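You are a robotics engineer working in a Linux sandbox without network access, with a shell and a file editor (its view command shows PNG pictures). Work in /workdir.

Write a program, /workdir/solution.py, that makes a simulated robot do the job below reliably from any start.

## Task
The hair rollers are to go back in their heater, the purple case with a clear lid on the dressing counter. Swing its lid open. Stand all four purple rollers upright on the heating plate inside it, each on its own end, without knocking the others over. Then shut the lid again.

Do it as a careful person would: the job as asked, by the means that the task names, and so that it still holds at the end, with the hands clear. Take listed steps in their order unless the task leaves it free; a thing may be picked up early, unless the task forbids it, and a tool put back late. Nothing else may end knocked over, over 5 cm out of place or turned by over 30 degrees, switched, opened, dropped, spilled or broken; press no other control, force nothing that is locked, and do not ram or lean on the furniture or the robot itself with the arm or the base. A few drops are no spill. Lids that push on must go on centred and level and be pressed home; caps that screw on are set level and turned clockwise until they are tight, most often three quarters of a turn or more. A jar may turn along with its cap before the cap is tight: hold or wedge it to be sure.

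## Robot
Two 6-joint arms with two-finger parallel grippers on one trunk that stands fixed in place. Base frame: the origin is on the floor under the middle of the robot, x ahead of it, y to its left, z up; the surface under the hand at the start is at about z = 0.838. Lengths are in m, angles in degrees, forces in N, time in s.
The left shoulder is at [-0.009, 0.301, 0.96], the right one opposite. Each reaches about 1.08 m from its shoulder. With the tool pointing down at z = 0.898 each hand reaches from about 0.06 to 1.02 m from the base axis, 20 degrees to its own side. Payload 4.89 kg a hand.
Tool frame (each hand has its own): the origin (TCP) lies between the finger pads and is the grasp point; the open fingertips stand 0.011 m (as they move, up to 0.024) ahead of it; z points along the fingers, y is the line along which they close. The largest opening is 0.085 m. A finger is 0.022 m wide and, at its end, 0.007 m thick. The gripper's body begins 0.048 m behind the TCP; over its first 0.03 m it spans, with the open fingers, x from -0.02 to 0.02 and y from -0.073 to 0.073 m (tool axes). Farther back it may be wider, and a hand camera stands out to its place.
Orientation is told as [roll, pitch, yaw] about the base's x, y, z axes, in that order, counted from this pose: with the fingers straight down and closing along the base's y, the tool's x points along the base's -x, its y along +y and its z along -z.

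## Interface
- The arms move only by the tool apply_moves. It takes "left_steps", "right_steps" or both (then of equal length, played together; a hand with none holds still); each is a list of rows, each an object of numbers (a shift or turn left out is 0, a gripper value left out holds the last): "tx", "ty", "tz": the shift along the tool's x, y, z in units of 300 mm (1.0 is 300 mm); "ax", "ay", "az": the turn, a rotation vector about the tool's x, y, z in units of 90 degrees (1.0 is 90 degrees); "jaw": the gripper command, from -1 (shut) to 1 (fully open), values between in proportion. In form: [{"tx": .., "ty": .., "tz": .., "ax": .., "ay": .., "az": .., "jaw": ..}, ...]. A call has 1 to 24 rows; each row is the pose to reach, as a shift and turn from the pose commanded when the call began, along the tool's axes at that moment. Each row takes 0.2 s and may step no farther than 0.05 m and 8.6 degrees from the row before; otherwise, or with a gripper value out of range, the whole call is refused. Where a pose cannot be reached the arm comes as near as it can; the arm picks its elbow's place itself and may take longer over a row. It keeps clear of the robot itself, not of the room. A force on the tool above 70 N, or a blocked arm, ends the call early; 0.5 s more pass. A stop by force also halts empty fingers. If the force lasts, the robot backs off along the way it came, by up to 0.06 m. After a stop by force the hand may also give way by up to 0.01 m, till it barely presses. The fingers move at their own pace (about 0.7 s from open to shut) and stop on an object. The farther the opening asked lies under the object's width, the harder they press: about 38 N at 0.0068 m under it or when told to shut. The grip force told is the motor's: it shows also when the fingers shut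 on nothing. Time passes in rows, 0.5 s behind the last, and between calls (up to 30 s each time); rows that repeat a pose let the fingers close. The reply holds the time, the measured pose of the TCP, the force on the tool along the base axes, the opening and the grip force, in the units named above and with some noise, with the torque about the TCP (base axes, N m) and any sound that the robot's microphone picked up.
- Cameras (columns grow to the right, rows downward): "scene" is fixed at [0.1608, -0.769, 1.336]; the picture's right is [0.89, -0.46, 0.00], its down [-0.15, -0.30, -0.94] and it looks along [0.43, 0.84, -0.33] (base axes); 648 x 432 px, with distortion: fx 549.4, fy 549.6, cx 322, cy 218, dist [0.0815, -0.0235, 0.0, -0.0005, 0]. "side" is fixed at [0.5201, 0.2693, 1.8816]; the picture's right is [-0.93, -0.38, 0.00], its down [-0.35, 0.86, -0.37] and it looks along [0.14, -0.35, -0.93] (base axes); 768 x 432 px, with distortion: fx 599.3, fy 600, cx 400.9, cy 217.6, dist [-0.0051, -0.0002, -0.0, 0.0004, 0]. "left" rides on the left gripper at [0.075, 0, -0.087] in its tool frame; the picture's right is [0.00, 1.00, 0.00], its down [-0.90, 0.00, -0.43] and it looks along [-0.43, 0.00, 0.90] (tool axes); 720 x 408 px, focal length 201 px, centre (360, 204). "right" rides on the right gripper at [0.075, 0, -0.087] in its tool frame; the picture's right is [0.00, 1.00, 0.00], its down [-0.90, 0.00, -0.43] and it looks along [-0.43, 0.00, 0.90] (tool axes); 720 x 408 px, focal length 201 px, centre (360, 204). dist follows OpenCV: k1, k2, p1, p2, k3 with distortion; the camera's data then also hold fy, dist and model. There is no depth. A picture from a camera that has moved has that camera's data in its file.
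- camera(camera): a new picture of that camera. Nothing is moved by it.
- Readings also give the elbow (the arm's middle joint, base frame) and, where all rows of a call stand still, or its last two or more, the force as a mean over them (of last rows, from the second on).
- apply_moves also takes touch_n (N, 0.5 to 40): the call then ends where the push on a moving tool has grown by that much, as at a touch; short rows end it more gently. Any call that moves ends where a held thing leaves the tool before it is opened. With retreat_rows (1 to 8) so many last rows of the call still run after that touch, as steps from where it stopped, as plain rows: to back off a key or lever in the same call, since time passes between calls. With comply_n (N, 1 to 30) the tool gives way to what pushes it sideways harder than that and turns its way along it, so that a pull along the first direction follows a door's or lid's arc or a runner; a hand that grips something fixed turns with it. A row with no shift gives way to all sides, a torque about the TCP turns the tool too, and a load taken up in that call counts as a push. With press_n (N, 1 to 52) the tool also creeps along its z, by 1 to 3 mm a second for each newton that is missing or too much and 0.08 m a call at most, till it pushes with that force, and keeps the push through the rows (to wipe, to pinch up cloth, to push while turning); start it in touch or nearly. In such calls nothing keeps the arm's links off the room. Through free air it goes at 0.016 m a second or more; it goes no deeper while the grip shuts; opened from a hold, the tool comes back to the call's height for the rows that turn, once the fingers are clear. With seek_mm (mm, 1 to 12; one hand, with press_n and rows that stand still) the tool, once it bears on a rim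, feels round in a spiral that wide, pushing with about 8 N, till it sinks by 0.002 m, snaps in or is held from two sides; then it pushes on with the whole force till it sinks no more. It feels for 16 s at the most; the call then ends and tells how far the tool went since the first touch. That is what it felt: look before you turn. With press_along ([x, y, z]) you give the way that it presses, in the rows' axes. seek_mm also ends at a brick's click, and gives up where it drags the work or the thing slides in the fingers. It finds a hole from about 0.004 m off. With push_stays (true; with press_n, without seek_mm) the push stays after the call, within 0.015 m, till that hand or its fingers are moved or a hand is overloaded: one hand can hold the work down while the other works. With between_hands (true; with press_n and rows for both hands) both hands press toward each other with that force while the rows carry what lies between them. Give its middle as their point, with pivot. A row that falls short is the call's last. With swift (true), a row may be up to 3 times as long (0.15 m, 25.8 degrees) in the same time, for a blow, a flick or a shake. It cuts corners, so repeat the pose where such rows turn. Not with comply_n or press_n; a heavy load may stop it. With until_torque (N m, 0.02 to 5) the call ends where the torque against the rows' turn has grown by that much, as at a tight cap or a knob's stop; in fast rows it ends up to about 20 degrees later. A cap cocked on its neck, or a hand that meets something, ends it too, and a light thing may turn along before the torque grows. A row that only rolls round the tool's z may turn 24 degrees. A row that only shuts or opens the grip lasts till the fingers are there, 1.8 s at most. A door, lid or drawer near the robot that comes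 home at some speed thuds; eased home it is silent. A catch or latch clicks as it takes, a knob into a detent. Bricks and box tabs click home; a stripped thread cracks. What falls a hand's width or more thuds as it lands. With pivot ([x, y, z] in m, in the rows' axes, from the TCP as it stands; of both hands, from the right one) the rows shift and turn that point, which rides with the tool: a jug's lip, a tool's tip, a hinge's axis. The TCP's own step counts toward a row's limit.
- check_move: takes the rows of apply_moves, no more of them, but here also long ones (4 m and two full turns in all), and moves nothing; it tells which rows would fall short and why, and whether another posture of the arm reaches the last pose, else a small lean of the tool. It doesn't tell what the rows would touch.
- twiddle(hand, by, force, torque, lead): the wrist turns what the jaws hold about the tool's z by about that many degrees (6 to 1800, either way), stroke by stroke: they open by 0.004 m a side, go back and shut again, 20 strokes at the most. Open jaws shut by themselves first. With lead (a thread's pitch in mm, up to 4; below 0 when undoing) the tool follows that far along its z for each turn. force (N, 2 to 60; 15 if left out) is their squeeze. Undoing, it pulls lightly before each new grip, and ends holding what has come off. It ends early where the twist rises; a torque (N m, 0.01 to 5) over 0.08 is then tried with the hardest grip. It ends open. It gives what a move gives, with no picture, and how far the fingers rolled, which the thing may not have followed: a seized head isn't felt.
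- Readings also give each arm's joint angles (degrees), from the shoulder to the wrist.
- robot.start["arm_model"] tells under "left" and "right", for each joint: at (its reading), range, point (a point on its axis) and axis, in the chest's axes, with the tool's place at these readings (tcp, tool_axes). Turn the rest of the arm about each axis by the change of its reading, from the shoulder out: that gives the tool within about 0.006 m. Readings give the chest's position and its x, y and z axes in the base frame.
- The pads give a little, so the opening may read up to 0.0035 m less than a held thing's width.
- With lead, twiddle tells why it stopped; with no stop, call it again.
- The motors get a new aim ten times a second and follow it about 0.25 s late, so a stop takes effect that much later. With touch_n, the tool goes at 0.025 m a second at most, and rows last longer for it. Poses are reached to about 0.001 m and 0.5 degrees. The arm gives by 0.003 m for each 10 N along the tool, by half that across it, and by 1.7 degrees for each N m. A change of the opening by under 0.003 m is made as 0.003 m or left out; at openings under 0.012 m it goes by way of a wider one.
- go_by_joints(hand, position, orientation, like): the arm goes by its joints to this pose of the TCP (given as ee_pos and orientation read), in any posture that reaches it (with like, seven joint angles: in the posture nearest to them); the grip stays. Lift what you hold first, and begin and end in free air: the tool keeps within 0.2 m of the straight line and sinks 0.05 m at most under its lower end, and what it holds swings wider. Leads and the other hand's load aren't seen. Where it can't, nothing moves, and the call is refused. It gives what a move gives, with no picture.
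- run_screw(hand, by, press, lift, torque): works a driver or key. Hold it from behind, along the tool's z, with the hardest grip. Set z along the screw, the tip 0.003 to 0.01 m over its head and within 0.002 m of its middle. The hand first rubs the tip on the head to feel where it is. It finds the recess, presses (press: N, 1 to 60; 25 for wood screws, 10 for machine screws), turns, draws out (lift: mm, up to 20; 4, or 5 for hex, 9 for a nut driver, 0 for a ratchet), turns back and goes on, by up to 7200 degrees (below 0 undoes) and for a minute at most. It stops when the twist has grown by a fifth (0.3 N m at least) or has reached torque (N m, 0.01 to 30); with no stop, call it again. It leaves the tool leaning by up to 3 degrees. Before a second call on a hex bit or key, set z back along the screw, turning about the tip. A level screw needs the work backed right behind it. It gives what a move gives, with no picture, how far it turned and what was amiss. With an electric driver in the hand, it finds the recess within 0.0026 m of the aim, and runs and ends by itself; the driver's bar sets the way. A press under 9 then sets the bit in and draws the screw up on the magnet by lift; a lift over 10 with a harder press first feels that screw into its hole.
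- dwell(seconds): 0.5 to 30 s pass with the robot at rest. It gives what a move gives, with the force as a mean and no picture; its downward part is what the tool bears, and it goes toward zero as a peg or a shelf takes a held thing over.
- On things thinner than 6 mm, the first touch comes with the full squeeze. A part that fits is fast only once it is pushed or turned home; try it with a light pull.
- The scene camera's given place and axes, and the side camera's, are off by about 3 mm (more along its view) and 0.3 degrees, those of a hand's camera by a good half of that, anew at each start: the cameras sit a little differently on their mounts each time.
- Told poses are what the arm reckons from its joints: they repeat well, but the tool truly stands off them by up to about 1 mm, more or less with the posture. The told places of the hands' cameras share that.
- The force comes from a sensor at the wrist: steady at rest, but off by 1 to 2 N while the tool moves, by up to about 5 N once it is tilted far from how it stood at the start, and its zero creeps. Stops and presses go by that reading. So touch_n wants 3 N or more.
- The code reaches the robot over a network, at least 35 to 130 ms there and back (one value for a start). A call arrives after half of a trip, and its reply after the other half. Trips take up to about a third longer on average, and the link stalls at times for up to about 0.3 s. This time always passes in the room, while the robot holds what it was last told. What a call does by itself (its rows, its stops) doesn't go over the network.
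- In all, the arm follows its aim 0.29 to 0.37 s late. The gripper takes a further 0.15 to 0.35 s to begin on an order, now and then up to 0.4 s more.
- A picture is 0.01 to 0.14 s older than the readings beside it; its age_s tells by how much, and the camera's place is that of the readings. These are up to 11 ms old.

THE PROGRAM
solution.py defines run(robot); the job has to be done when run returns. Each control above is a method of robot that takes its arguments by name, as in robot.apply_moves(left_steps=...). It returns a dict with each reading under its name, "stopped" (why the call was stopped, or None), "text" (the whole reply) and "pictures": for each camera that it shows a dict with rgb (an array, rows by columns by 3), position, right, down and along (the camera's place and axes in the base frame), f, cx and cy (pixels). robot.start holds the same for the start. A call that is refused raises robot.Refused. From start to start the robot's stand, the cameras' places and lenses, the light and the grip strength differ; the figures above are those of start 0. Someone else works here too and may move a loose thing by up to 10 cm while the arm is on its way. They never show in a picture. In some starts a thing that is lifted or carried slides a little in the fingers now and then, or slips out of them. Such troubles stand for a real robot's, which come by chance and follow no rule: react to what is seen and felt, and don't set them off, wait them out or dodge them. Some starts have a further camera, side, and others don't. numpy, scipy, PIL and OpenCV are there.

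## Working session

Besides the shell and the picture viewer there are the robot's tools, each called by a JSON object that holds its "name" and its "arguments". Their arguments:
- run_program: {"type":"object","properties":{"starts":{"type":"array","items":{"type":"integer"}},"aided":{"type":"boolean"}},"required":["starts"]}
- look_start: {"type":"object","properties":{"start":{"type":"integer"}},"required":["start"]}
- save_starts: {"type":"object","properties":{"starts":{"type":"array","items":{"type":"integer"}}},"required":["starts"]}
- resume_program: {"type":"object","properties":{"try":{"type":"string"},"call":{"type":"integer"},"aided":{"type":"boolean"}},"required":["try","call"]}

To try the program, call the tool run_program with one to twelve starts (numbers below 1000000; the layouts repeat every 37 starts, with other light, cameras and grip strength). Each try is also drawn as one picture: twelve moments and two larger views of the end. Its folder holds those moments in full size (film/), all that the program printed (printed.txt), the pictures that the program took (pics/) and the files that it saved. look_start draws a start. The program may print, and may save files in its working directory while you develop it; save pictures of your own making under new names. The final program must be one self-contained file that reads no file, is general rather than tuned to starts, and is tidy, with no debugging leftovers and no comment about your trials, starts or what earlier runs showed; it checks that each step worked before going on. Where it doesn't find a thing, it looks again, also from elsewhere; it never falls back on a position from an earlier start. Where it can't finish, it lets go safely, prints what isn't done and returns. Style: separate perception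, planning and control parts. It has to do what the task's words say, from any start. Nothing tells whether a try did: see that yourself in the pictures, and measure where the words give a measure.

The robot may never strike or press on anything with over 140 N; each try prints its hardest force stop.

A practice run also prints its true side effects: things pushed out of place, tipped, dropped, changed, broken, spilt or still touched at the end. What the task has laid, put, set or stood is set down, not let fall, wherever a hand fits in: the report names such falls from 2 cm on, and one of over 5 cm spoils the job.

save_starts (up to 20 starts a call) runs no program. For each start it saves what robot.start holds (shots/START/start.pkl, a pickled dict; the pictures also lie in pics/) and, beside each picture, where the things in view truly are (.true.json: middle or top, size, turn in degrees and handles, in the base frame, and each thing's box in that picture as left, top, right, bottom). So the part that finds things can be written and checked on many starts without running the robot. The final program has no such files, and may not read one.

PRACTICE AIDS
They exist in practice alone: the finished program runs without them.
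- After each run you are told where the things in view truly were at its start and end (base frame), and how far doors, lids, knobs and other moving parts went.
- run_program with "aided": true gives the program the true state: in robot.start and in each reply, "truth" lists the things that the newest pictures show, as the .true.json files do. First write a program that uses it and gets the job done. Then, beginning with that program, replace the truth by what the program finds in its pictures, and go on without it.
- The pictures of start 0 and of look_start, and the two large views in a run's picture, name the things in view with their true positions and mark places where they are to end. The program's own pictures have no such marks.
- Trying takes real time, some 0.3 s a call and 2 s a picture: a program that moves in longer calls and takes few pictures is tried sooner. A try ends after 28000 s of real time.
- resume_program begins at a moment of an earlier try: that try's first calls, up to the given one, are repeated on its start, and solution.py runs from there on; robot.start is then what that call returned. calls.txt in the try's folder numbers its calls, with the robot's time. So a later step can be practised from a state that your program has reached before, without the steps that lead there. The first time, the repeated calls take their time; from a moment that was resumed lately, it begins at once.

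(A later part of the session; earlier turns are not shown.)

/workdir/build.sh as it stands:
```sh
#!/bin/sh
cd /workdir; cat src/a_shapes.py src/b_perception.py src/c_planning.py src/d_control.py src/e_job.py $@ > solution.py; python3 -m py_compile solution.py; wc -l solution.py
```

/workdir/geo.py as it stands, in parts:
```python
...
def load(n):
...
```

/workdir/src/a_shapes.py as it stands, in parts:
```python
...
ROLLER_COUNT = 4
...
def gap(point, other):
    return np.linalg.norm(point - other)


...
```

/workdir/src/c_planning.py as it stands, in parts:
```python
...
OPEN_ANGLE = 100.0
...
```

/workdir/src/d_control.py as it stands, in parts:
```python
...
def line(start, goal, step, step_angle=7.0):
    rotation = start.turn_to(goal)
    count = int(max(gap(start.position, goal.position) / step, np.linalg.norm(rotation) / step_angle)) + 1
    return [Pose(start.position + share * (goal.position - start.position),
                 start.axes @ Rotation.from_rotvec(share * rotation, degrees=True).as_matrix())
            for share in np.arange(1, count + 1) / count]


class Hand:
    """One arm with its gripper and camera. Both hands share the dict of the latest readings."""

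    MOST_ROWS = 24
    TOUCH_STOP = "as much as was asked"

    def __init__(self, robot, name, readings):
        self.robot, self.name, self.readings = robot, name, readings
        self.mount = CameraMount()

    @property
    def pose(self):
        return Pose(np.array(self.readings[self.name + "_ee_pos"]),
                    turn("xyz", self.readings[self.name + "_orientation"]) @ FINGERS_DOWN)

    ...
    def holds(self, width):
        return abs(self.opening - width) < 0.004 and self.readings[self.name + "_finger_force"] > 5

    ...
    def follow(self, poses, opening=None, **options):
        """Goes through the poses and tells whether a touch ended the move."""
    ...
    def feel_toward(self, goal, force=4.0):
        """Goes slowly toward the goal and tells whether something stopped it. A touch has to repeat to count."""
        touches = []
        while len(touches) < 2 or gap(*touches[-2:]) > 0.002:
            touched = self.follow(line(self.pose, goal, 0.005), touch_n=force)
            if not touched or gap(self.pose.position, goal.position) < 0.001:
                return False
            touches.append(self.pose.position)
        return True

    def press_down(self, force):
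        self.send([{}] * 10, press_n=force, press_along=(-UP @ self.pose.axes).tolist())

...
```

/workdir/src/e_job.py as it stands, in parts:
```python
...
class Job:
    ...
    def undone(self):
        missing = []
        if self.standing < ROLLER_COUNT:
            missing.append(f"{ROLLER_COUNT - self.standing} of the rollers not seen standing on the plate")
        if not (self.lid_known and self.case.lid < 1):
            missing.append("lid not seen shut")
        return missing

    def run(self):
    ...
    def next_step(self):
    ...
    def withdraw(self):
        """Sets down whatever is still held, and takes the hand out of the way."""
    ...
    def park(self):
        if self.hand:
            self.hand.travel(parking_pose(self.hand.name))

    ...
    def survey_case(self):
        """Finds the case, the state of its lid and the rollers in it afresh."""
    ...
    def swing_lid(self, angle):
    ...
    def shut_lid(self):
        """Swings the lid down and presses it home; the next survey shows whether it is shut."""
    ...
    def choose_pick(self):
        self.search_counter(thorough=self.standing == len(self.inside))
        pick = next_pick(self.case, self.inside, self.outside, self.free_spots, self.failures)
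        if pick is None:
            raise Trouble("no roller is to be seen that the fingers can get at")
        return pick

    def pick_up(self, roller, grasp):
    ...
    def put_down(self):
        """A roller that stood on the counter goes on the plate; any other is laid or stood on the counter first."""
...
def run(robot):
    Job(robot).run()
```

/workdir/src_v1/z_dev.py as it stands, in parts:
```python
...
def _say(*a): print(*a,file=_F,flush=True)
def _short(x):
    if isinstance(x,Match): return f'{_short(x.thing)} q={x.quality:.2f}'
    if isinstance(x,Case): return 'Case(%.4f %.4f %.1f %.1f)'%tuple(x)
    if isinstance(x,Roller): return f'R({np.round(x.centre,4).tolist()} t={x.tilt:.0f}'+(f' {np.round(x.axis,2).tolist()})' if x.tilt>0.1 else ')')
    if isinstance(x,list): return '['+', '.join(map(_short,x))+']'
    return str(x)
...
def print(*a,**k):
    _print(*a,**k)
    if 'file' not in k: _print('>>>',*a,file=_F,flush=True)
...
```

```bash
cd /workdir && cat src/e_job.py src/z_dev.py
```

```text
# ======================================================================================================================
# The job: each round looks at the case, and does the next thing that is still undone
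# ======================================================================================================================

class Job:
    MOST_ROUNDS = 45
    MOST_TROUBLES_IN_A_ROW = 7

    def __init__(self, robot):
        readings = dict(robot.start)
        self.start = robot.start
        self.hands = {name: Hand(robot, name, readings) for name in ("left", "right")}
        self.hand = None
        self.case = None
        self.lid_known = False
        self.inside, self.outside = [], []
        self.load = None
        self.free_spots = []  # places on the counter from which standing rollers were lifted
        self.failures = []  # poses that the hand could not get to or grip at
        self.troubles = 0

    @property
    def standing(self):
        return sum(roller.upright for roller in self.inside)

    @property
    def lid_open(self):
        return self.lid_known and self.case.lid > OPEN_ANGLE - 10

    def undone(self):
        missing = []
        if self.standing < ROLLER_COUNT:
            missing.append(f"{ROLLER_COUNT - self.standing} of the rollers not seen standing on the plate")
        if not (self.lid_known and self.case.lid < 1):
            missing.append("lid not seen shut")
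        return missing

    def run(self):
        for _ in range(self.MOST_ROUNDS):
            try:
                self.survey_case()
                if not self.undone():
                    break
                self.next_step()
                self.troubles = 0
            except Trouble as trouble:
                print("Trouble:", trouble)
                self.troubles += 1
                if self.load and not self.hand.holds(self.load.width):
                    self.load = None
                if self.troubles == self.MOST_TROUBLES_IN_A_ROW:
                    break
        self.withdraw()
        print("Not done: " + "; ".join(self.undone()) if self.undone() else "The rollers stand in the shut case.")

    def next_step(self):
        if self.load:
            self.put_down()
        elif self.standing >= ROLLER_COUNT:
            self.shut_lid()
        elif not self.lid_open:
            self.swing_lid(OPEN_ANGLE)
        else:
            self.pick_up(*self.choose_pick())
            self.put_down()

    def withdraw(self):
        """Sets down whatever is still held, and takes the hand out of the way."""
        if self.load:
            self.load = self.load._replace(for_case=False)
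        for step in (self.put_down,) * 2 * bool(self.load) + (self.park,):
            try:
                step()
            except Trouble as trouble:
                print("Trouble while withdrawing:", trouble)

    def park(self):
        if self.hand:
            self.hand.travel(parking_pose(self.hand.name))

    # Looking

    def choose_hand(self, y):
        """Keeps to one hand, unless the work lies far on the other's side; the idle hand is parked."""
        near, far = (self.hands[name] for name in (("left", "right") if y > 0 else ("right", "left")))
        if self.hand is None or (self.hand is far and abs(y) > 0.25 and not self.load):
            far.travel(parking_pose(far.name), READY_OPENING)
            self.hand = near

    def look(self):
        view = self.hand.look()
        if self.load:
            self.check_load(view)
            view.clear = view.usable(rollers=[self.load.roller.riding_on(view.tool)])
        return view

    def look_from(self, poses):
        self.choose_hand(np.mean([pose.position[1] for pose in poses]))
        views = []
        for pose in poses:
            self.hand.travel(pose, None if self.load else READY_OPENING)
            views.append(self.look())
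        return views

    def search_case(self):
        """Where the case roughly is, anywhere in front of the robot."""
        ahead = Case(0.75, 0.0, 0.0, self.case.lid if self.case else 0.0)
        first_sight = [] if self.hand else [[hand.view_in(self.start) for hand in self.hands.values()]]
        for views in itertools.chain(first_sight, (self.look_from([pose]) for pose in room_lookouts())):
            case = find_case(views, ahead, 0.4)
            if case:
                return case
        raise Trouble("the case is not to be seen")

    def track_case(self, case):
        """Takes the case's new place, with its contents, and tells how far it has moved."""
        moved = gap(case.frame.position, self.case.frame.position)
        self.inside = [roller.relative_to(self.case.frame).riding_on(case.frame) for roller in self.inside]
        self.case = case
        return moved

    def survey_case(self):
        """Finds the case, the state of its lid and the rollers in it afresh."""
        self.case = self.case or self.search_case()
        self.choose_hand(self.case.y)
        for _ in range(3):
            views = self.look_from(case_viewpoints(self.case, self.troubles))
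            case = find_case(views, self.case, 0.13)
            if self.track_case(case or self.search_case()) < 0.02 and case:
                break
        else:
            raise Trouble("the case is not seen well")
        if not self.lid_known:
            self.measure_lid(views)
        if self.lid_open:
            rollers = find_rollers(views, self.case, self.case.frame.position, (0.09, 0.13))
            self.inside = [roller for roller in rollers if self.case.holds(roller)]
        else:
            self.inside = [roller for roller in self.inside
                           if find_again(views, self.case, roller, without(self.inside, roller), least_quality=0.25)]

    def measure_lid(self, views_from_above):
        angle = find_lid(views_from_above, self.case, 0, 45, self.inside)
        if angle is None:
            angle = find_lid(self.look_from(lid_viewpoints(self.case)), self.case, 35, 110, self.inside)
        if angle is None:
            raise Trouble("the lid's tab is not to be seen")
        self.case, self.lid_known = self.case._replace(lid=angle), True

    def check_lid(self):
        """Makes sure, from in front of the tab, that the case and its lid are as they are thought to be."""
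        views = [self.look()]
        case = find_case(views, self.case, 0.13, self.inside)
        if case is None or gap(case.frame.position, self.case.frame.position) > 0.012:
            raise Trouble("the case is not where it was")
        if find_lid(views, case, case.lid - 10, case.lid + 10, self.inside) is None:
            raise Trouble("the lid is not at the angle that it should have")

    def check_load(self, view):
        """Notices where the roller has slid or turned in the fingers; a turned one is stood down and taken anew."""
        held = self.load.roller
        seen, quality = find_held_roller(view, self.case, held, self.inside + self.outside)
        if quality > 0.7 and abs(seen.axis @ held.axis) < np.cos(np.radians(15)):
            self.load = Load(seen, self.load.width, for_case=False)
        elif quality > 0.7 and gap(seen.centre, held.centre) > 0.006:
            self.load = self.load._replace(roller=Roller(seen.centre, held.axis))

    def rollers_around(self, middle, height, half_sizes):
        views = self.look_from(counter_viewpoints(self.case, middle, height))
        rollers = find_rollers(views, self.case, middle, half_sizes, self.inside)
        return [roller for roller in rollers if not self.case.holds(roller)]

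    def search_counter(self, thorough):
        """Looks over the counter, part by part, till it sees rollers; a fallen one is looked at more closely."""
        for middle in counter_areas(self.case)[:None if thorough else 1]:
            self.outside = self.rollers_around(middle, 0.27, (0.19, 0.3))
            if self.outside:
                break
        if thorough and self.outside and not any(roller.upright for roller in self.outside):
            nearest = min(self.outside, key=lambda roller: gap(roller.centre, self.case.frame.position))
            self.outside = self.rollers_around(nearest.centre, 0.22, (0.15, 0.2)) or self.outside

    # The lid

    def swing_lid(self, angle):
        hand, grip = self.hand, tab_grip(self.case)
        self.lid_known = False
        hand.move(grip.shifted(away_from_tab(self.case)), opening=READY_OPENING)
        self.check_lid()
        try:
            if hand.feel_toward(grip) or not hand.grip(Case.TAB_WIDTH, READY_OPENING):
                raise Trouble("the lid's tab was missed")
            hand.follow(lid_swing(self.case, angle))
            if not hand.holds(Case.TAB_WIDTH):
                raise Trouble("the lid's tab slipped out of the fingers")
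            self.case = self.case._replace(lid=angle)
        finally:
            hand.set_opening(READY_OPENING)
            hand.move(hand.pose.shifted(away_from_tab(self.case)), step=0.02)
        self.check_lid()
        self.lid_known = True

    def shut_lid(self):
        """Swings the lid down and presses it home; the next survey shows whether it is shut."""
        if self.case.lid > 8:
            self.swing_lid(0.5)
        self.lid_known = False
        above = beside_case(self.case, (-0.03, 0, 0.2), CARRY_PITCH)
        self.hand.travel(above, opening=0)
        if not self.hand.feel_toward(above.shifted(-0.06 * UP)):
            raise Trouble("the lid is not under the fingers")
        self.hand.press_down(8)
        self.hand.move(above)

    # The rollers

    def choose_pick(self):
        self.search_counter(thorough=self.standing == len(self.inside))
        pick = next_pick(self.case, self.inside, self.outside, self.free_spots, self.failures)
        if pick is None:
            raise Trouble("no roller is to be seen that the fingers can get at")
        return pick

    def pick_up(self, roller, grasp):
        hand, others = self.hand, without(self.inside + self.outside, roller)
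        foot = self.case.floor_under(roller.centre)
        self.failures.append(grasp.pose)
        hand.travel(grasp.pose.at_least(foot[2] - COUNTER_Z + 0.112), grasp.opening)
        seen = find_again([self.look()], self.case, roller, others)
        if seen is None:
            raise Trouble("the roller is not where it was")
        if hand.feel_toward(grasp.pose.shifted(seen.centre - roller.centre)):
            raise Trouble("something is in the way of the fingers")
        if find_again([self.look()], self.case, seen, others, least_quality=0.5) is None:
            raise Trouble("the roller is not between the fingers")
        if not hand.grip(grasp.width, grasp.opening):
            raise Trouble("the roller was missed")
        self.failures.pop()
        from_counter = roller.upright and not self.case.holds(roller)
        self.load = Load(as_gripped(seen, hand.pose, grasp.width), grasp.width, for_case=from_counter)
        self.inside, self.outside = without(self.inside, roller), without(self.outside, roller)
        if from_counter:
            self.free_spots.append(foot)
        hand.rise()
        self.look()

    def put_down(self):
        """A roller that stood on the counter goes on the plate; any other is laid or stood on the counter first."""
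        if self.load.for_case:
            views = self.look_from([beside_case(self.case, (-0.1, 0, 0.19), CARRY_PITCH)])
            case = find_case(views, self.case, 0.13, self.inside)
            if case is None or self.track_case(case) > 0.01:
                raise Trouble("the case is not where it was")
        rollers = self.inside + self.outside
        if self.load.for_case:
            pose = pose_on_plate(self.case, self.load, rollers, self.failures)
        else:
            pose = pose_on_counter(self.case, self.load, rollers, self.free_spots, self.failures)
        if pose is None:
            raise Trouble("there is no room to set the roller down")
        self.set_down(pose)

    def set_down(self, pose):
        """Lets go only once the roller is felt to rest at about the right height."""
        hand = self.hand
        hand.travel(pose.at_least(CARRY_HEIGHT))
        landed = hand.feel_toward(pose.shifted(-0.012 * UP), force=3.5)
        if not hand.holds(self.load.width):
            raise Trouble("the roller slipped out of the fingers")
        if not landed or hand.pose.position[2] > pose.position[2] + 0.022:
            self.failures.append(pose)
            raise Trouble("the roller did not come to rest where it should")
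        hand.set_opening(self.load.width + FINGER_ROOM)
        self.load = None
        hand.rise()


def run(robot):
    Job(robot).run()


# ---- development wrapper (never part of the final program)
import pickle as _pickle, time as _time, traceback as _tb, sys as _sys
_LOG=[];_F=open('trace.txt','w')
def _say(*a): print(*a,file=_F,flush=True)
def _short(x):
    if isinstance(x,Match): return f'{_short(x.thing)} q={x.quality:.2f}'
    if isinstance(x,Case): return 'Case(%.4f %.4f %.1f %.1f)'%tuple(x)
    if isinstance(x,Roller): return f'R({np.round(x.centre,4).tolist()} t={x.tilt:.0f}'+(f' {np.round(x.axis,2).tolist()})' if x.tilt>0.1 else ')')
    if isinstance(x,list): return '['+', '.join(map(_short,x))+']'
    return str(x)
def _truth(t):
    if not isinstance(t,list): return ''
    return 'TRUE '+' '.join((f"R{x['centre']}t{x['tilt']}"+(f"y{x['yaw']}" if x['tilt'] else '')) if x['name']=='heated roller' else f"C{x['centre'][:2]}y{x['yaw']+90:.0f}" if x['name']=='heated roller set' else f"L{x['now']}" for x in t if x['name'] in('heated roller','heated roller set','heated roller set lid'))
class _Spy:
    def __init__(s,r): s._r=r;s.start=r.start;s.Refused=r.Refused;s.last=r.start;s.n=0
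    def __getattr__(s,name):
        f=getattr(s._r,name)
        def call(**k):
            who=[fr.name for fr in _tb.extract_stack()[:-1] if fr.name in Job.__dict__ and fr.name not in('run','next_step','look_from')]
            r=f(**k);s.n+=1
            if name=='camera':
                _LOG.append(('.'.join(who),k['camera'],r['pictures'][k['camera']],r.get('truth'),{a:b for a,b in s.last.items() if a not in('pictures','truth')}))
                _say(s.n,'pic',len(_LOG)-1,'.'.join(who),_truth(r.get('truth')))
            elif name=='check_move': _say(s.n,'check',r['text'][:300])
            else:
                s.last=r;h='left' if 'left_steps' in k or k.get('hand')=='left' else 'right'
                _say(s.n,'  ',h[0],r['clock'],r[h+'_ee_pos'],r[h+'_orientation'],'F',r[h+'_force'],'op',r[h+'_opening'],r[h+'_finger_force'],{a:b for a,b in k.items() if 'steps' not in a and a!='press_along'} or '',(r['stopped'] or '')[:110],[l for l in r['text'].split('\n') if 'sound' in l.lower() or 'short' in l.lower()] or '')
            return r
        return call
def _wrap(name):
    f=globals()[name]
    def g(*a,**k):
        t=_time.time();r=f(*a,**k)
        if name!='fit_roller' or _tb.extract_stack()[-2].name in Job.__dict__: _say('      ',name,_short(r),('exp '+_short(a[2])) if name=='find_held_roller' else '',('Q',np.round(QS,2).tolist()) if name=='find_rollers' and 'QS' in globals() else '','%.1fs'%(_time.time()-t))
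        if name=='find_rollers' and 'QS' in globals(): QS.clear()
        return r
    globals()[name]=g
for _n in ['find_case','find_lid','find_rollers','fit_roller','find_held_roller']:
    if _n in globals(): _wrap(_n)
_print=print
def print(*a,**k):
    _print(*a,**k)
    if 'file' not in k: _print('>>>',*a,file=_F,flush=True)
_run=run
def run(robot):
    try: _run(_Spy(robot))
    finally:
        _pickle.dump(_LOG,open('log.pkl','wb'))
```

```bash
cd /workdir && python3 - <<'EOF'
import re
p='src/e_job.py'; s=open(p).read()
old=s[s.index("    def run(self):"):s.index("    def next_step(self):")]
new='''    def run(self):
        for _ in range(self.MOST_ROUNDS):
            if self.attempt(self.survey_case) and (not self.undone() or self.attempt(self.next_step)):
                self.troubles = 0
            if (self.troubles == 0 and self.finished) or self.troubles == self.MOST_TROUBLES_IN_A_ROW:
                break
        self.withdraw()
        print("Not done: " + "; ".join(self.undone()) if self.undone() else "The rollers stand in the shut case.")

'''
print(old)
EOF
ls runs; ls dev; cat showlog.py; cat pl.py
```

```text
    def run(self):
        for _ in range(self.MOST_ROUNDS):
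            try:
                self.survey_case()
                if not self.undone():
                    break
                self.next_step()
                self.troubles = 0
            except Trouble as trouble:
                print("Trouble:", trouble)
                self.troubles += 1
                if self.load and not self.hand.holds(self.load.width):
                    self.load = None
                if self.troubles == self.MOST_TROUBLES_IN_A_ROW:
                    break
        self.withdraw()
        print("Not done: " + "; ".join(self.undone()) if self.undone() else "The rollers stand in the shut case.")


003_start0
004_start5
005_start1
005_start2
005_start3
005_start4
006_start10
006_start11
006_start12
006_start13
006_start6
006_start7
006_start8
006_start9
007_start0
007_start1
007_start2
008_start14
008_start15
008_start16
008_start17
008_start18
008_start19
008_start20
008_start21
009_start1041
009_start133705
009_start15338
009_start286114
009_start2903
009_start402559
009_start48211
009_start571920
009_start733846
009_start7754
009_start90467
009_start918273
e1.py
e2.py
e3.py
lib0.py
per0.py
import pickle,sys,cv2,numpy as np
from mont import tile
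log=pickle.load(open(sys.argv[1]+'/log.pkl','rb'))
idx=eval(sys.argv[2]);ims=[]
for i in idx:
    im=log[i][2]['rgb'][:,:,::-1].copy();cv2.putText(im,f'{i} {log[i][0]} {log[i][1]}',(5,20),0,0.6,(0,255,0),2);ims.append(im)
cv2.imwrite('v/c.png',tile(ims,3,648,367))
import numpy as np,time
exec(open('/workdir/src/a_shapes.py').read()+open('/workdir/src/b_perception.py').read())
from data import *
from mont import tile
np.set_printoptions(suppress=True,linewidth=200,precision=2)
def mkview(l,mount=None):
    tag,c,p,t,r=l
    v=View(p,Pose(np.array(r[c+'_ee_pos']),turn('xyz',r[c+'_orientation'])@FINGERS_DOWN),r[c+'_opening']);v.rgb=p['rgb']
    if mount: mount.correct(v)
    return v
def mount_for(log):
    m=CameraMount()
    for l in log:
        if l[1]==log[0][1] and l[0] in('tabfar','tabnear','above'): mkview(l,m)
    return m
def case_truth(l):
    t=l[3];lid=get(t,'heated roller set lid')[0];c=get(t,'heated roller set')[0]
    return Case(c['centre'][0],c['centre'][1],c['yaw']+90,lid['now'])
def pick(log,t,k=0): return [l for l in log if l[0]==t and l[1]==log[0][1]][k]
def overlay(v,L,crop=(0,0,720,408),sc=1,gamma=0.7):
    x0,y0,x1,y1=crop
    im=cv2.resize((255*(v.rgb[y0:y1,x0:x1,::-1]/255.)**gamma).astype(np.uint8),None,fx=sc,fy=sc,interpolation=cv2.INTER_CUBIC)
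    for lab,h in L:
        cv2.polylines(im,[np.round(((v.outline(h)-[x0,y0]+.5)*sc-.5)*16).astype(np.int32)],True,[(255,255,0),(0,255,0),(0,255,0),(0,255,255),(0,128,255),(0,255,0),(0,0,255),(0,255,0),(255,128,0)][lab],1,cv2.LINE_AA,4)
    return im
import pickle,glob,re
def newlogs(pat='runs/00[89]_*'):
    for r in sorted(glob.glob('/workdir/'+pat),key=lambda s:int(s.split('start')[1])):
        log=pickle.load(open(r+'/log.pkl','rb'));m=CameraMount()
        for l in log[:8]: mkview(l,m)
        yield int(r.split('start')[1]),log,m
```

```bash
cd /workdir && python3 - <<'EOF'
p='src/e_job.py'; s=open(p).read()
old=s[s.index("    def run(self):"):s.index("    def park(self):")]
new='''    def run(self):
        for _ in range(self.MOST_ROUNDS):
            self.troubles = 0 if self.attempt(self.play_round) else self.troubles + 1
            if not self.undone() or self.troubles == self.MOST_TROUBLES_IN_A_ROW:
                break
        self.withdraw()
        print("Not done: " + "; ".join(self.undone()) if self.undone() else "The rollers stand in the shut case.")

    def attempt(self, step):
        """Tells whether the step went through."""
        try:
            step()
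        except Trouble as trouble:
            print("Trouble:", trouble)
            if self.load and not self.hand.holds(self.load.width):
                self.load = None
            return False
        return True

    def play_round(self):
        self.survey_case()
        if self.load:
            self.put_down()
        elif self.standing >= ROLLER_COUNT:
            if not self.lid_shut:
                self.shut_lid()
        elif not self.lid_open:
            self.swing_lid(OPEN_ANGLE)
        else:
            self.pick_up(*self.choose_pick())
            self.put_down()

    def withdraw(self):
        """Sets whatever is still held down on the counter, and takes the hand out of the way."""
        for _ in range(3):
            if self.load:
                self.load = self.load._replace(for_case=False)
                self.attempt(self.put_down)
        self.attempt(self.park)

'''
s=s.replace(old,new)
s=s.replace('''    def undone(self):
''','''    @property
    def lid_shut(self):
        return self.lid_known and self.case.lid < 1

    def undone(self):
''').replace("if not (self.lid_known and self.case.lid < 1):","if not self.lid_shut:")
open(p,'w').write(s)
p='src/d_control.py'; s=open(p).read()
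old=s[s.index("        touches = []\n"):s.index("    def press_down")]
new='''        last_touch = np.full(3, np.inf)
        for _ in range(self.MOST_TOUCHES):
            touched = self.follow(line(self.pose, goal, 0.005), touch_n=force)
            if not touched or gap(self.pose.position, goal.position) < 0.001:
                return False
            if gap(self.pose.position, last_touch) < 0.002:
                break
            last_touch = self.pose.position
        return True

'''
s=s.replace(old,new).replace("    MOST_ROWS = 24\n","    MOST_ROWS = 24\n    MOST_TOUCHES = 8\n")
open(p,'w').write(s)

p='src/z_dev.py'; s=open(p).read()
s=s.replace("not in('run','next_step','look_from')","not in('run','attempt','play_round','look_from','look')")
s=s.replace("""        if name!='fit_roller' or _tb.extract_stack()[-2].name in Job.__dict__: _say(""","""        if name=='find_again': _say('       find_again',_short(r),'was',_short(a[2]),_short(_LASTFIT[0]))
        elif name=='fit_roller': _LASTFIT[0]=r
        elif name=='next_pick': _say('       next_pick',r and (_short(r[0]),np.round(r[1].pose.position,4).tolist(),np.round(r[1].pose.axes[:,2],2).tolist(),np.round(r[1].pose.axes[:,1],2).tolist(),r[1].opening,r[1].width))
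        else: _say(""")
s=s.replace("'find_held_roller']:","'find_held_roller','find_again','next_pick']:").replace("_LOG=[];","_LOG=[];_LASTFIT=[None];")
s=s.replace("def run(robot):\n","def run(robot):\n    import os;_say(os.getcwd())\n")
open(p,'w').write(s)
EOF
./build.sh src/z_dev.py
```

```text
1186 solution.py
```

{"name": "run_program", "arguments": {"starts": [0,1,2], "aided": true}}

```text
start 0: the program ran to its end; ended at 196 s after 126 calls; force stops 0; side effects: none; picture: runs/010_start0/film.png
truly, at the start (base frame, m): heated roller set lid middle [0.849, -0.07, 0.952], turned to -0.0 degrees (shut 0.0, open 105.0); heated roller middle [0.515, 0.081, 0.87], turned -90.0 degrees; roller set's heating plate top [0.85, -0.07, 0.873], turned -90.0 degrees; heated roller middle [0.515, -0.019, 0.87], turned -90.0 degrees; heated roller middle [0.515, -0.119, 0.87], turned -90.0 degrees; heated roller middle [0.455, -0.199, 0.87], turned -90.0 degrees; steamer nozzle middle [0.746, -0.35, 1.003], turned to -0.0 degrees (shut 0.0, open 30.0); silver bangle middle [0.63, -0.17, 0.842], turned -90.0 degrees
truly, at the end (base frame, m): heated roller set lid middle [0.852, -0.071, 0.952], turned to -0.0 degrees (shut 0.0, open 105.0); heated roller middle [0.828, -0.092, 0.905], turned -91.0 degrees; roller set's heating plate top [0.853, -0.071, 0.873], turned -91.0 degrees; heated roller middle [0.876, -0.05, 0.905], turned -91.0 degrees; heated roller middle [0.875, -0.135, 0.905], turned -90.0 degrees; heated roller middle [0.829, -0.008, 0.905], turned -90.0 degrees; wax pot's bail middle [0.625, -0.58, 0.899], turned to -0.0 degrees (shut 0.0, open 180.0); steamer nozzle middle [0.746, -0.35, 1.003], turned to -0.0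 degrees (shut 0.0, open 30.0); wax pot middle [0.66, -0.58, 0.871], turned -90.0 degrees
truly, parts that move: heated roller set lid turns from 0 (shut) to 105 (open) degrees: -0 at the start, -0 to 100.2 on the way, -0 at the end; steamer nozzle turns from 0 (shut) to 30 (open) degrees: -0 at the start, -0 to -0 on the way, -0 at the end; heated roller set switch turns from 0 (shut) to 14 (open) degrees: -0 at the start, -0 to -0 on the way, -0 at the end; ultrasonic cleaner lid turns from 0 (shut) to 105 (open) degrees: -0 at the start, -0 to -0 on the way, -0 at the end; ultrasonic cleaner start button slides from 0 (shut) to 2 (open) mm: -0 at the start, -0 to -0 on the way, -0 at the end; facial steamer power button slides from 0 (shut) to 2 (open) mm: -0 at the start, -0 to -0 on the way, -0 at the end; UV steriliser start button slides from 0 (shut) to 2 (open) mm: -0 at the start, -0 to -0 on the way, -0 at the end; UV steriliser lid turns from 0 (shut) to 105 (open) degrees: -0 at the start, -0 to -0 on the way, -0 at the end
The rollers stand in the shut case.

start 1: the program ran to its end; ended at 195 s after 126 calls; force stops 0; side effects: none; picture: runs/010_start1/film.png
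truly, at the start (base frame, m): heated roller set lid middle [0.849, 0.03, 0.952], turned to -0.0 degrees (shut 0.0, open 105.0); heated roller middle [0.515, 0.181, 0.87], turned -90.0 degrees; roller set's heating plate top [0.85, 0.03, 0.873], turned -90.0 degrees; heated roller middle [0.515, 0.081, 0.87], turned -90.0 degrees; heated roller middle [0.515, -0.019, 0.87], turned -90.0 degrees; heated roller middle [0.455, -0.099, 0.87], turned -90.0 degrees; steamer nozzle middle [0.746, -0.25, 1.003], turned to -0.0 degrees (shut 0.0, open 30.0); UV steriliser start button middle [0.593, 0.25, 0.868], slid to -0.0 (shut 0.0, open 0.002); UV steriliser lid middle [0.649, 0.32, 0.905], turned to -0.0 degrees (shut 0.0, open 105.0); silver bangle middle [0.63, -0.07, 0.842], turned -90.0 degrees; facial steamer power button middle [0.771, -0.25, 0.928], slid to -0.0 (shut 0.0, open 0.002); dental retainer middle [0.691, -0.136, 0.844], turned -70.0 degrees
truly, at the end (base frame, m): heated roller set lid middle [0.851, 0.028, 0.952], turned to -0.0 degrees (shut 0.0, open 105.0); heated roller middle [0.827, 0.007, 0.905], turned -90.0 degrees; roller set's heating plate top [0.852, 0.028, 0.873], turned -90.0 degrees; heated roller middle [0.875, 0.05, 0.905], turned -89.0 degrees; heated roller middle [0.877, -0.034, 0.905], turned -89.0 degrees; heated roller middle [0.827, 0.091, 0.905], turned -90.0 degrees; wax pot's bail middle [0.625, -0.48, 0.899], turned to -0.0 degrees (shut 0.0, open 180.0); UV steriliser lid middle [0.649, 0.32, 0.905], turned to -0.0 degrees (shut 0.0, open 105.0); wax pot middle [0.66, -0.48, 0.871], turned -90.0 degrees
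truly, parts that move: heated roller set lid turns from 0 (shut) to 105 (open) degrees: -0 at the start, -0 to 100 on the way, -0 at the end; steamer nozzle turns from 0 (shut) to 30 (open) degrees: -0 at the start, -0 to -0 on the way, -0 at the end; UV steriliser start button slides from 0 (shut) to 2 (open) mm: -0 at the start, -0 to -0 on the way, -0 at the end; UV steriliser lid turns from 0 (shut) to 105 (open) degrees: -0 at the start, -0 to -0 on the way, -0 at the end; facial steamer power button slides from 0 (shut) to 2 (open) mm: -0 at the start, -0 to -0 on the way, -0 at the end; wax pot's bail turns from 0 (shut) to 180 (open) degrees: -0 at the start, -0 to -0 on the way, -0 at the end; heated roller set switch turns from 0 (shut) to 14 (open) degrees: -0 at the start, -0 to -0 on the way, -0 at the end; ultrasonic cleaner lid turns from 0 (shut) to 105 (open) degrees: -0 at the start, -0 to -0 on the way, -0 at the end
The rollers stand in the shut case.

start 2: the program ran to its end; ended at 198 s after 126 calls; force stops 0; side effects: none; picture: runs/010_start2/film.png
truly, at the start (base frame, m): heated roller set lid middle [0.849, -0.02, 0.952], turned to -0.0 degrees (shut 0.0, open 105.0); heated roller middle [0.515, 0.131, 0.87], turned -90.0 degrees; roller set's heating plate top [0.85, -0.02, 0.873], turned -90.0 degrees; heated roller middle [0.515, 0.031, 0.87], turned -90.0 degrees; heated roller middle [0.515, -0.069, 0.87], turned -90.0 degrees; heated roller middle [0.455, -0.149, 0.87], turned -90.0 degrees; steamer nozzle middle [0.746, -0.3, 1.003], turned to -0.0 degrees (shut 0.0, open 30.0); UV steriliser lid middle [0.649, 0.27, 0.905], turned to -0.0 degrees (shut 0.0, open 105.0); UV steriliser start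 button middle [0.593, 0.2, 0.868], slid to -0.0 (shut 0.0, open 0.002); silver bangle middle [0.63, -0.12, 0.842], turned -90.0 degrees; UV steriliser middle [0.65, 0.27, 0.868], turned -90.0 degrees
truly, at the end (base frame, m): heated roller set lid middle [0.853, -0.019, 0.952], turned to -0.0 degrees (shut 0.0, open 105.0); heated roller middle [0.83, -0.04, 0.905], turned -90.0 degrees; roller set's heating plate top [0.854, -0.019, 0.873], turned -90.0 degrees; heated roller middle [0.877, -0.082, 0.905], turned -90.0 degrees; heated roller middle [0.878, 0.001, 0.905], turned -90.0 degrees; heated roller middle [0.831, 0.044, 0.905], turned -90.0 degrees; wax pot's bail middle [0.625, -0.53, 0.899], turned to -0.0 degrees (shut 0.0, open 180.0); steamer nozzle middle [0.746, -0.3, 1.003], turned to -0.0 degrees (shut 0.0, open 30.0); wax pot middle [0.66, -0.53, 0.871], turned -90.0 degrees; UV steriliser lid middle [0.649, 0.27, 0.905], turned to -0.0 degrees (shut 0.0, open 105.0)
truly, parts that move: heated roller set lid turns from 0 (shut) to 105 (open) degrees: -0 at the start, -0 to 99.6 on the way, -0 at the end; steamer nozzle turns from 0 (shut) to 30 (open) degrees: -0 at the start, -0 to -0 on the way, -0 at the end; UV steriliser lid turns from 0 (shut) to 105 (open) degrees: -0 at the start, -0 to -0 on the way, -0 at the end; UV steriliser start button slides from 0 (shut) to 2 (open) mm: -0 at the start, -0 to -0 on the way, -0 at the end; heated roller set switch turns from 0 (shut) to 14 (open) degrees: -0 at the start, -0 to -0 on the way, -0 at the end; ultrasonic cleaner lid turns from 0 (shut) to 105 (open) degrees: -0 at the start, -0 to -0 on the way, -0 at the end; ultrasonic cleaner start button slides from 0 (shut) to 2 (open) mm: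 -0 at the start, -0 to -0 on the way, -0 at the end; facial steamer power button slides from 0 (shut) to 2 (open) mm: -0 at the start, -0 to -0 on the way, -0 at the end
The rollers stand in the shut case.
```

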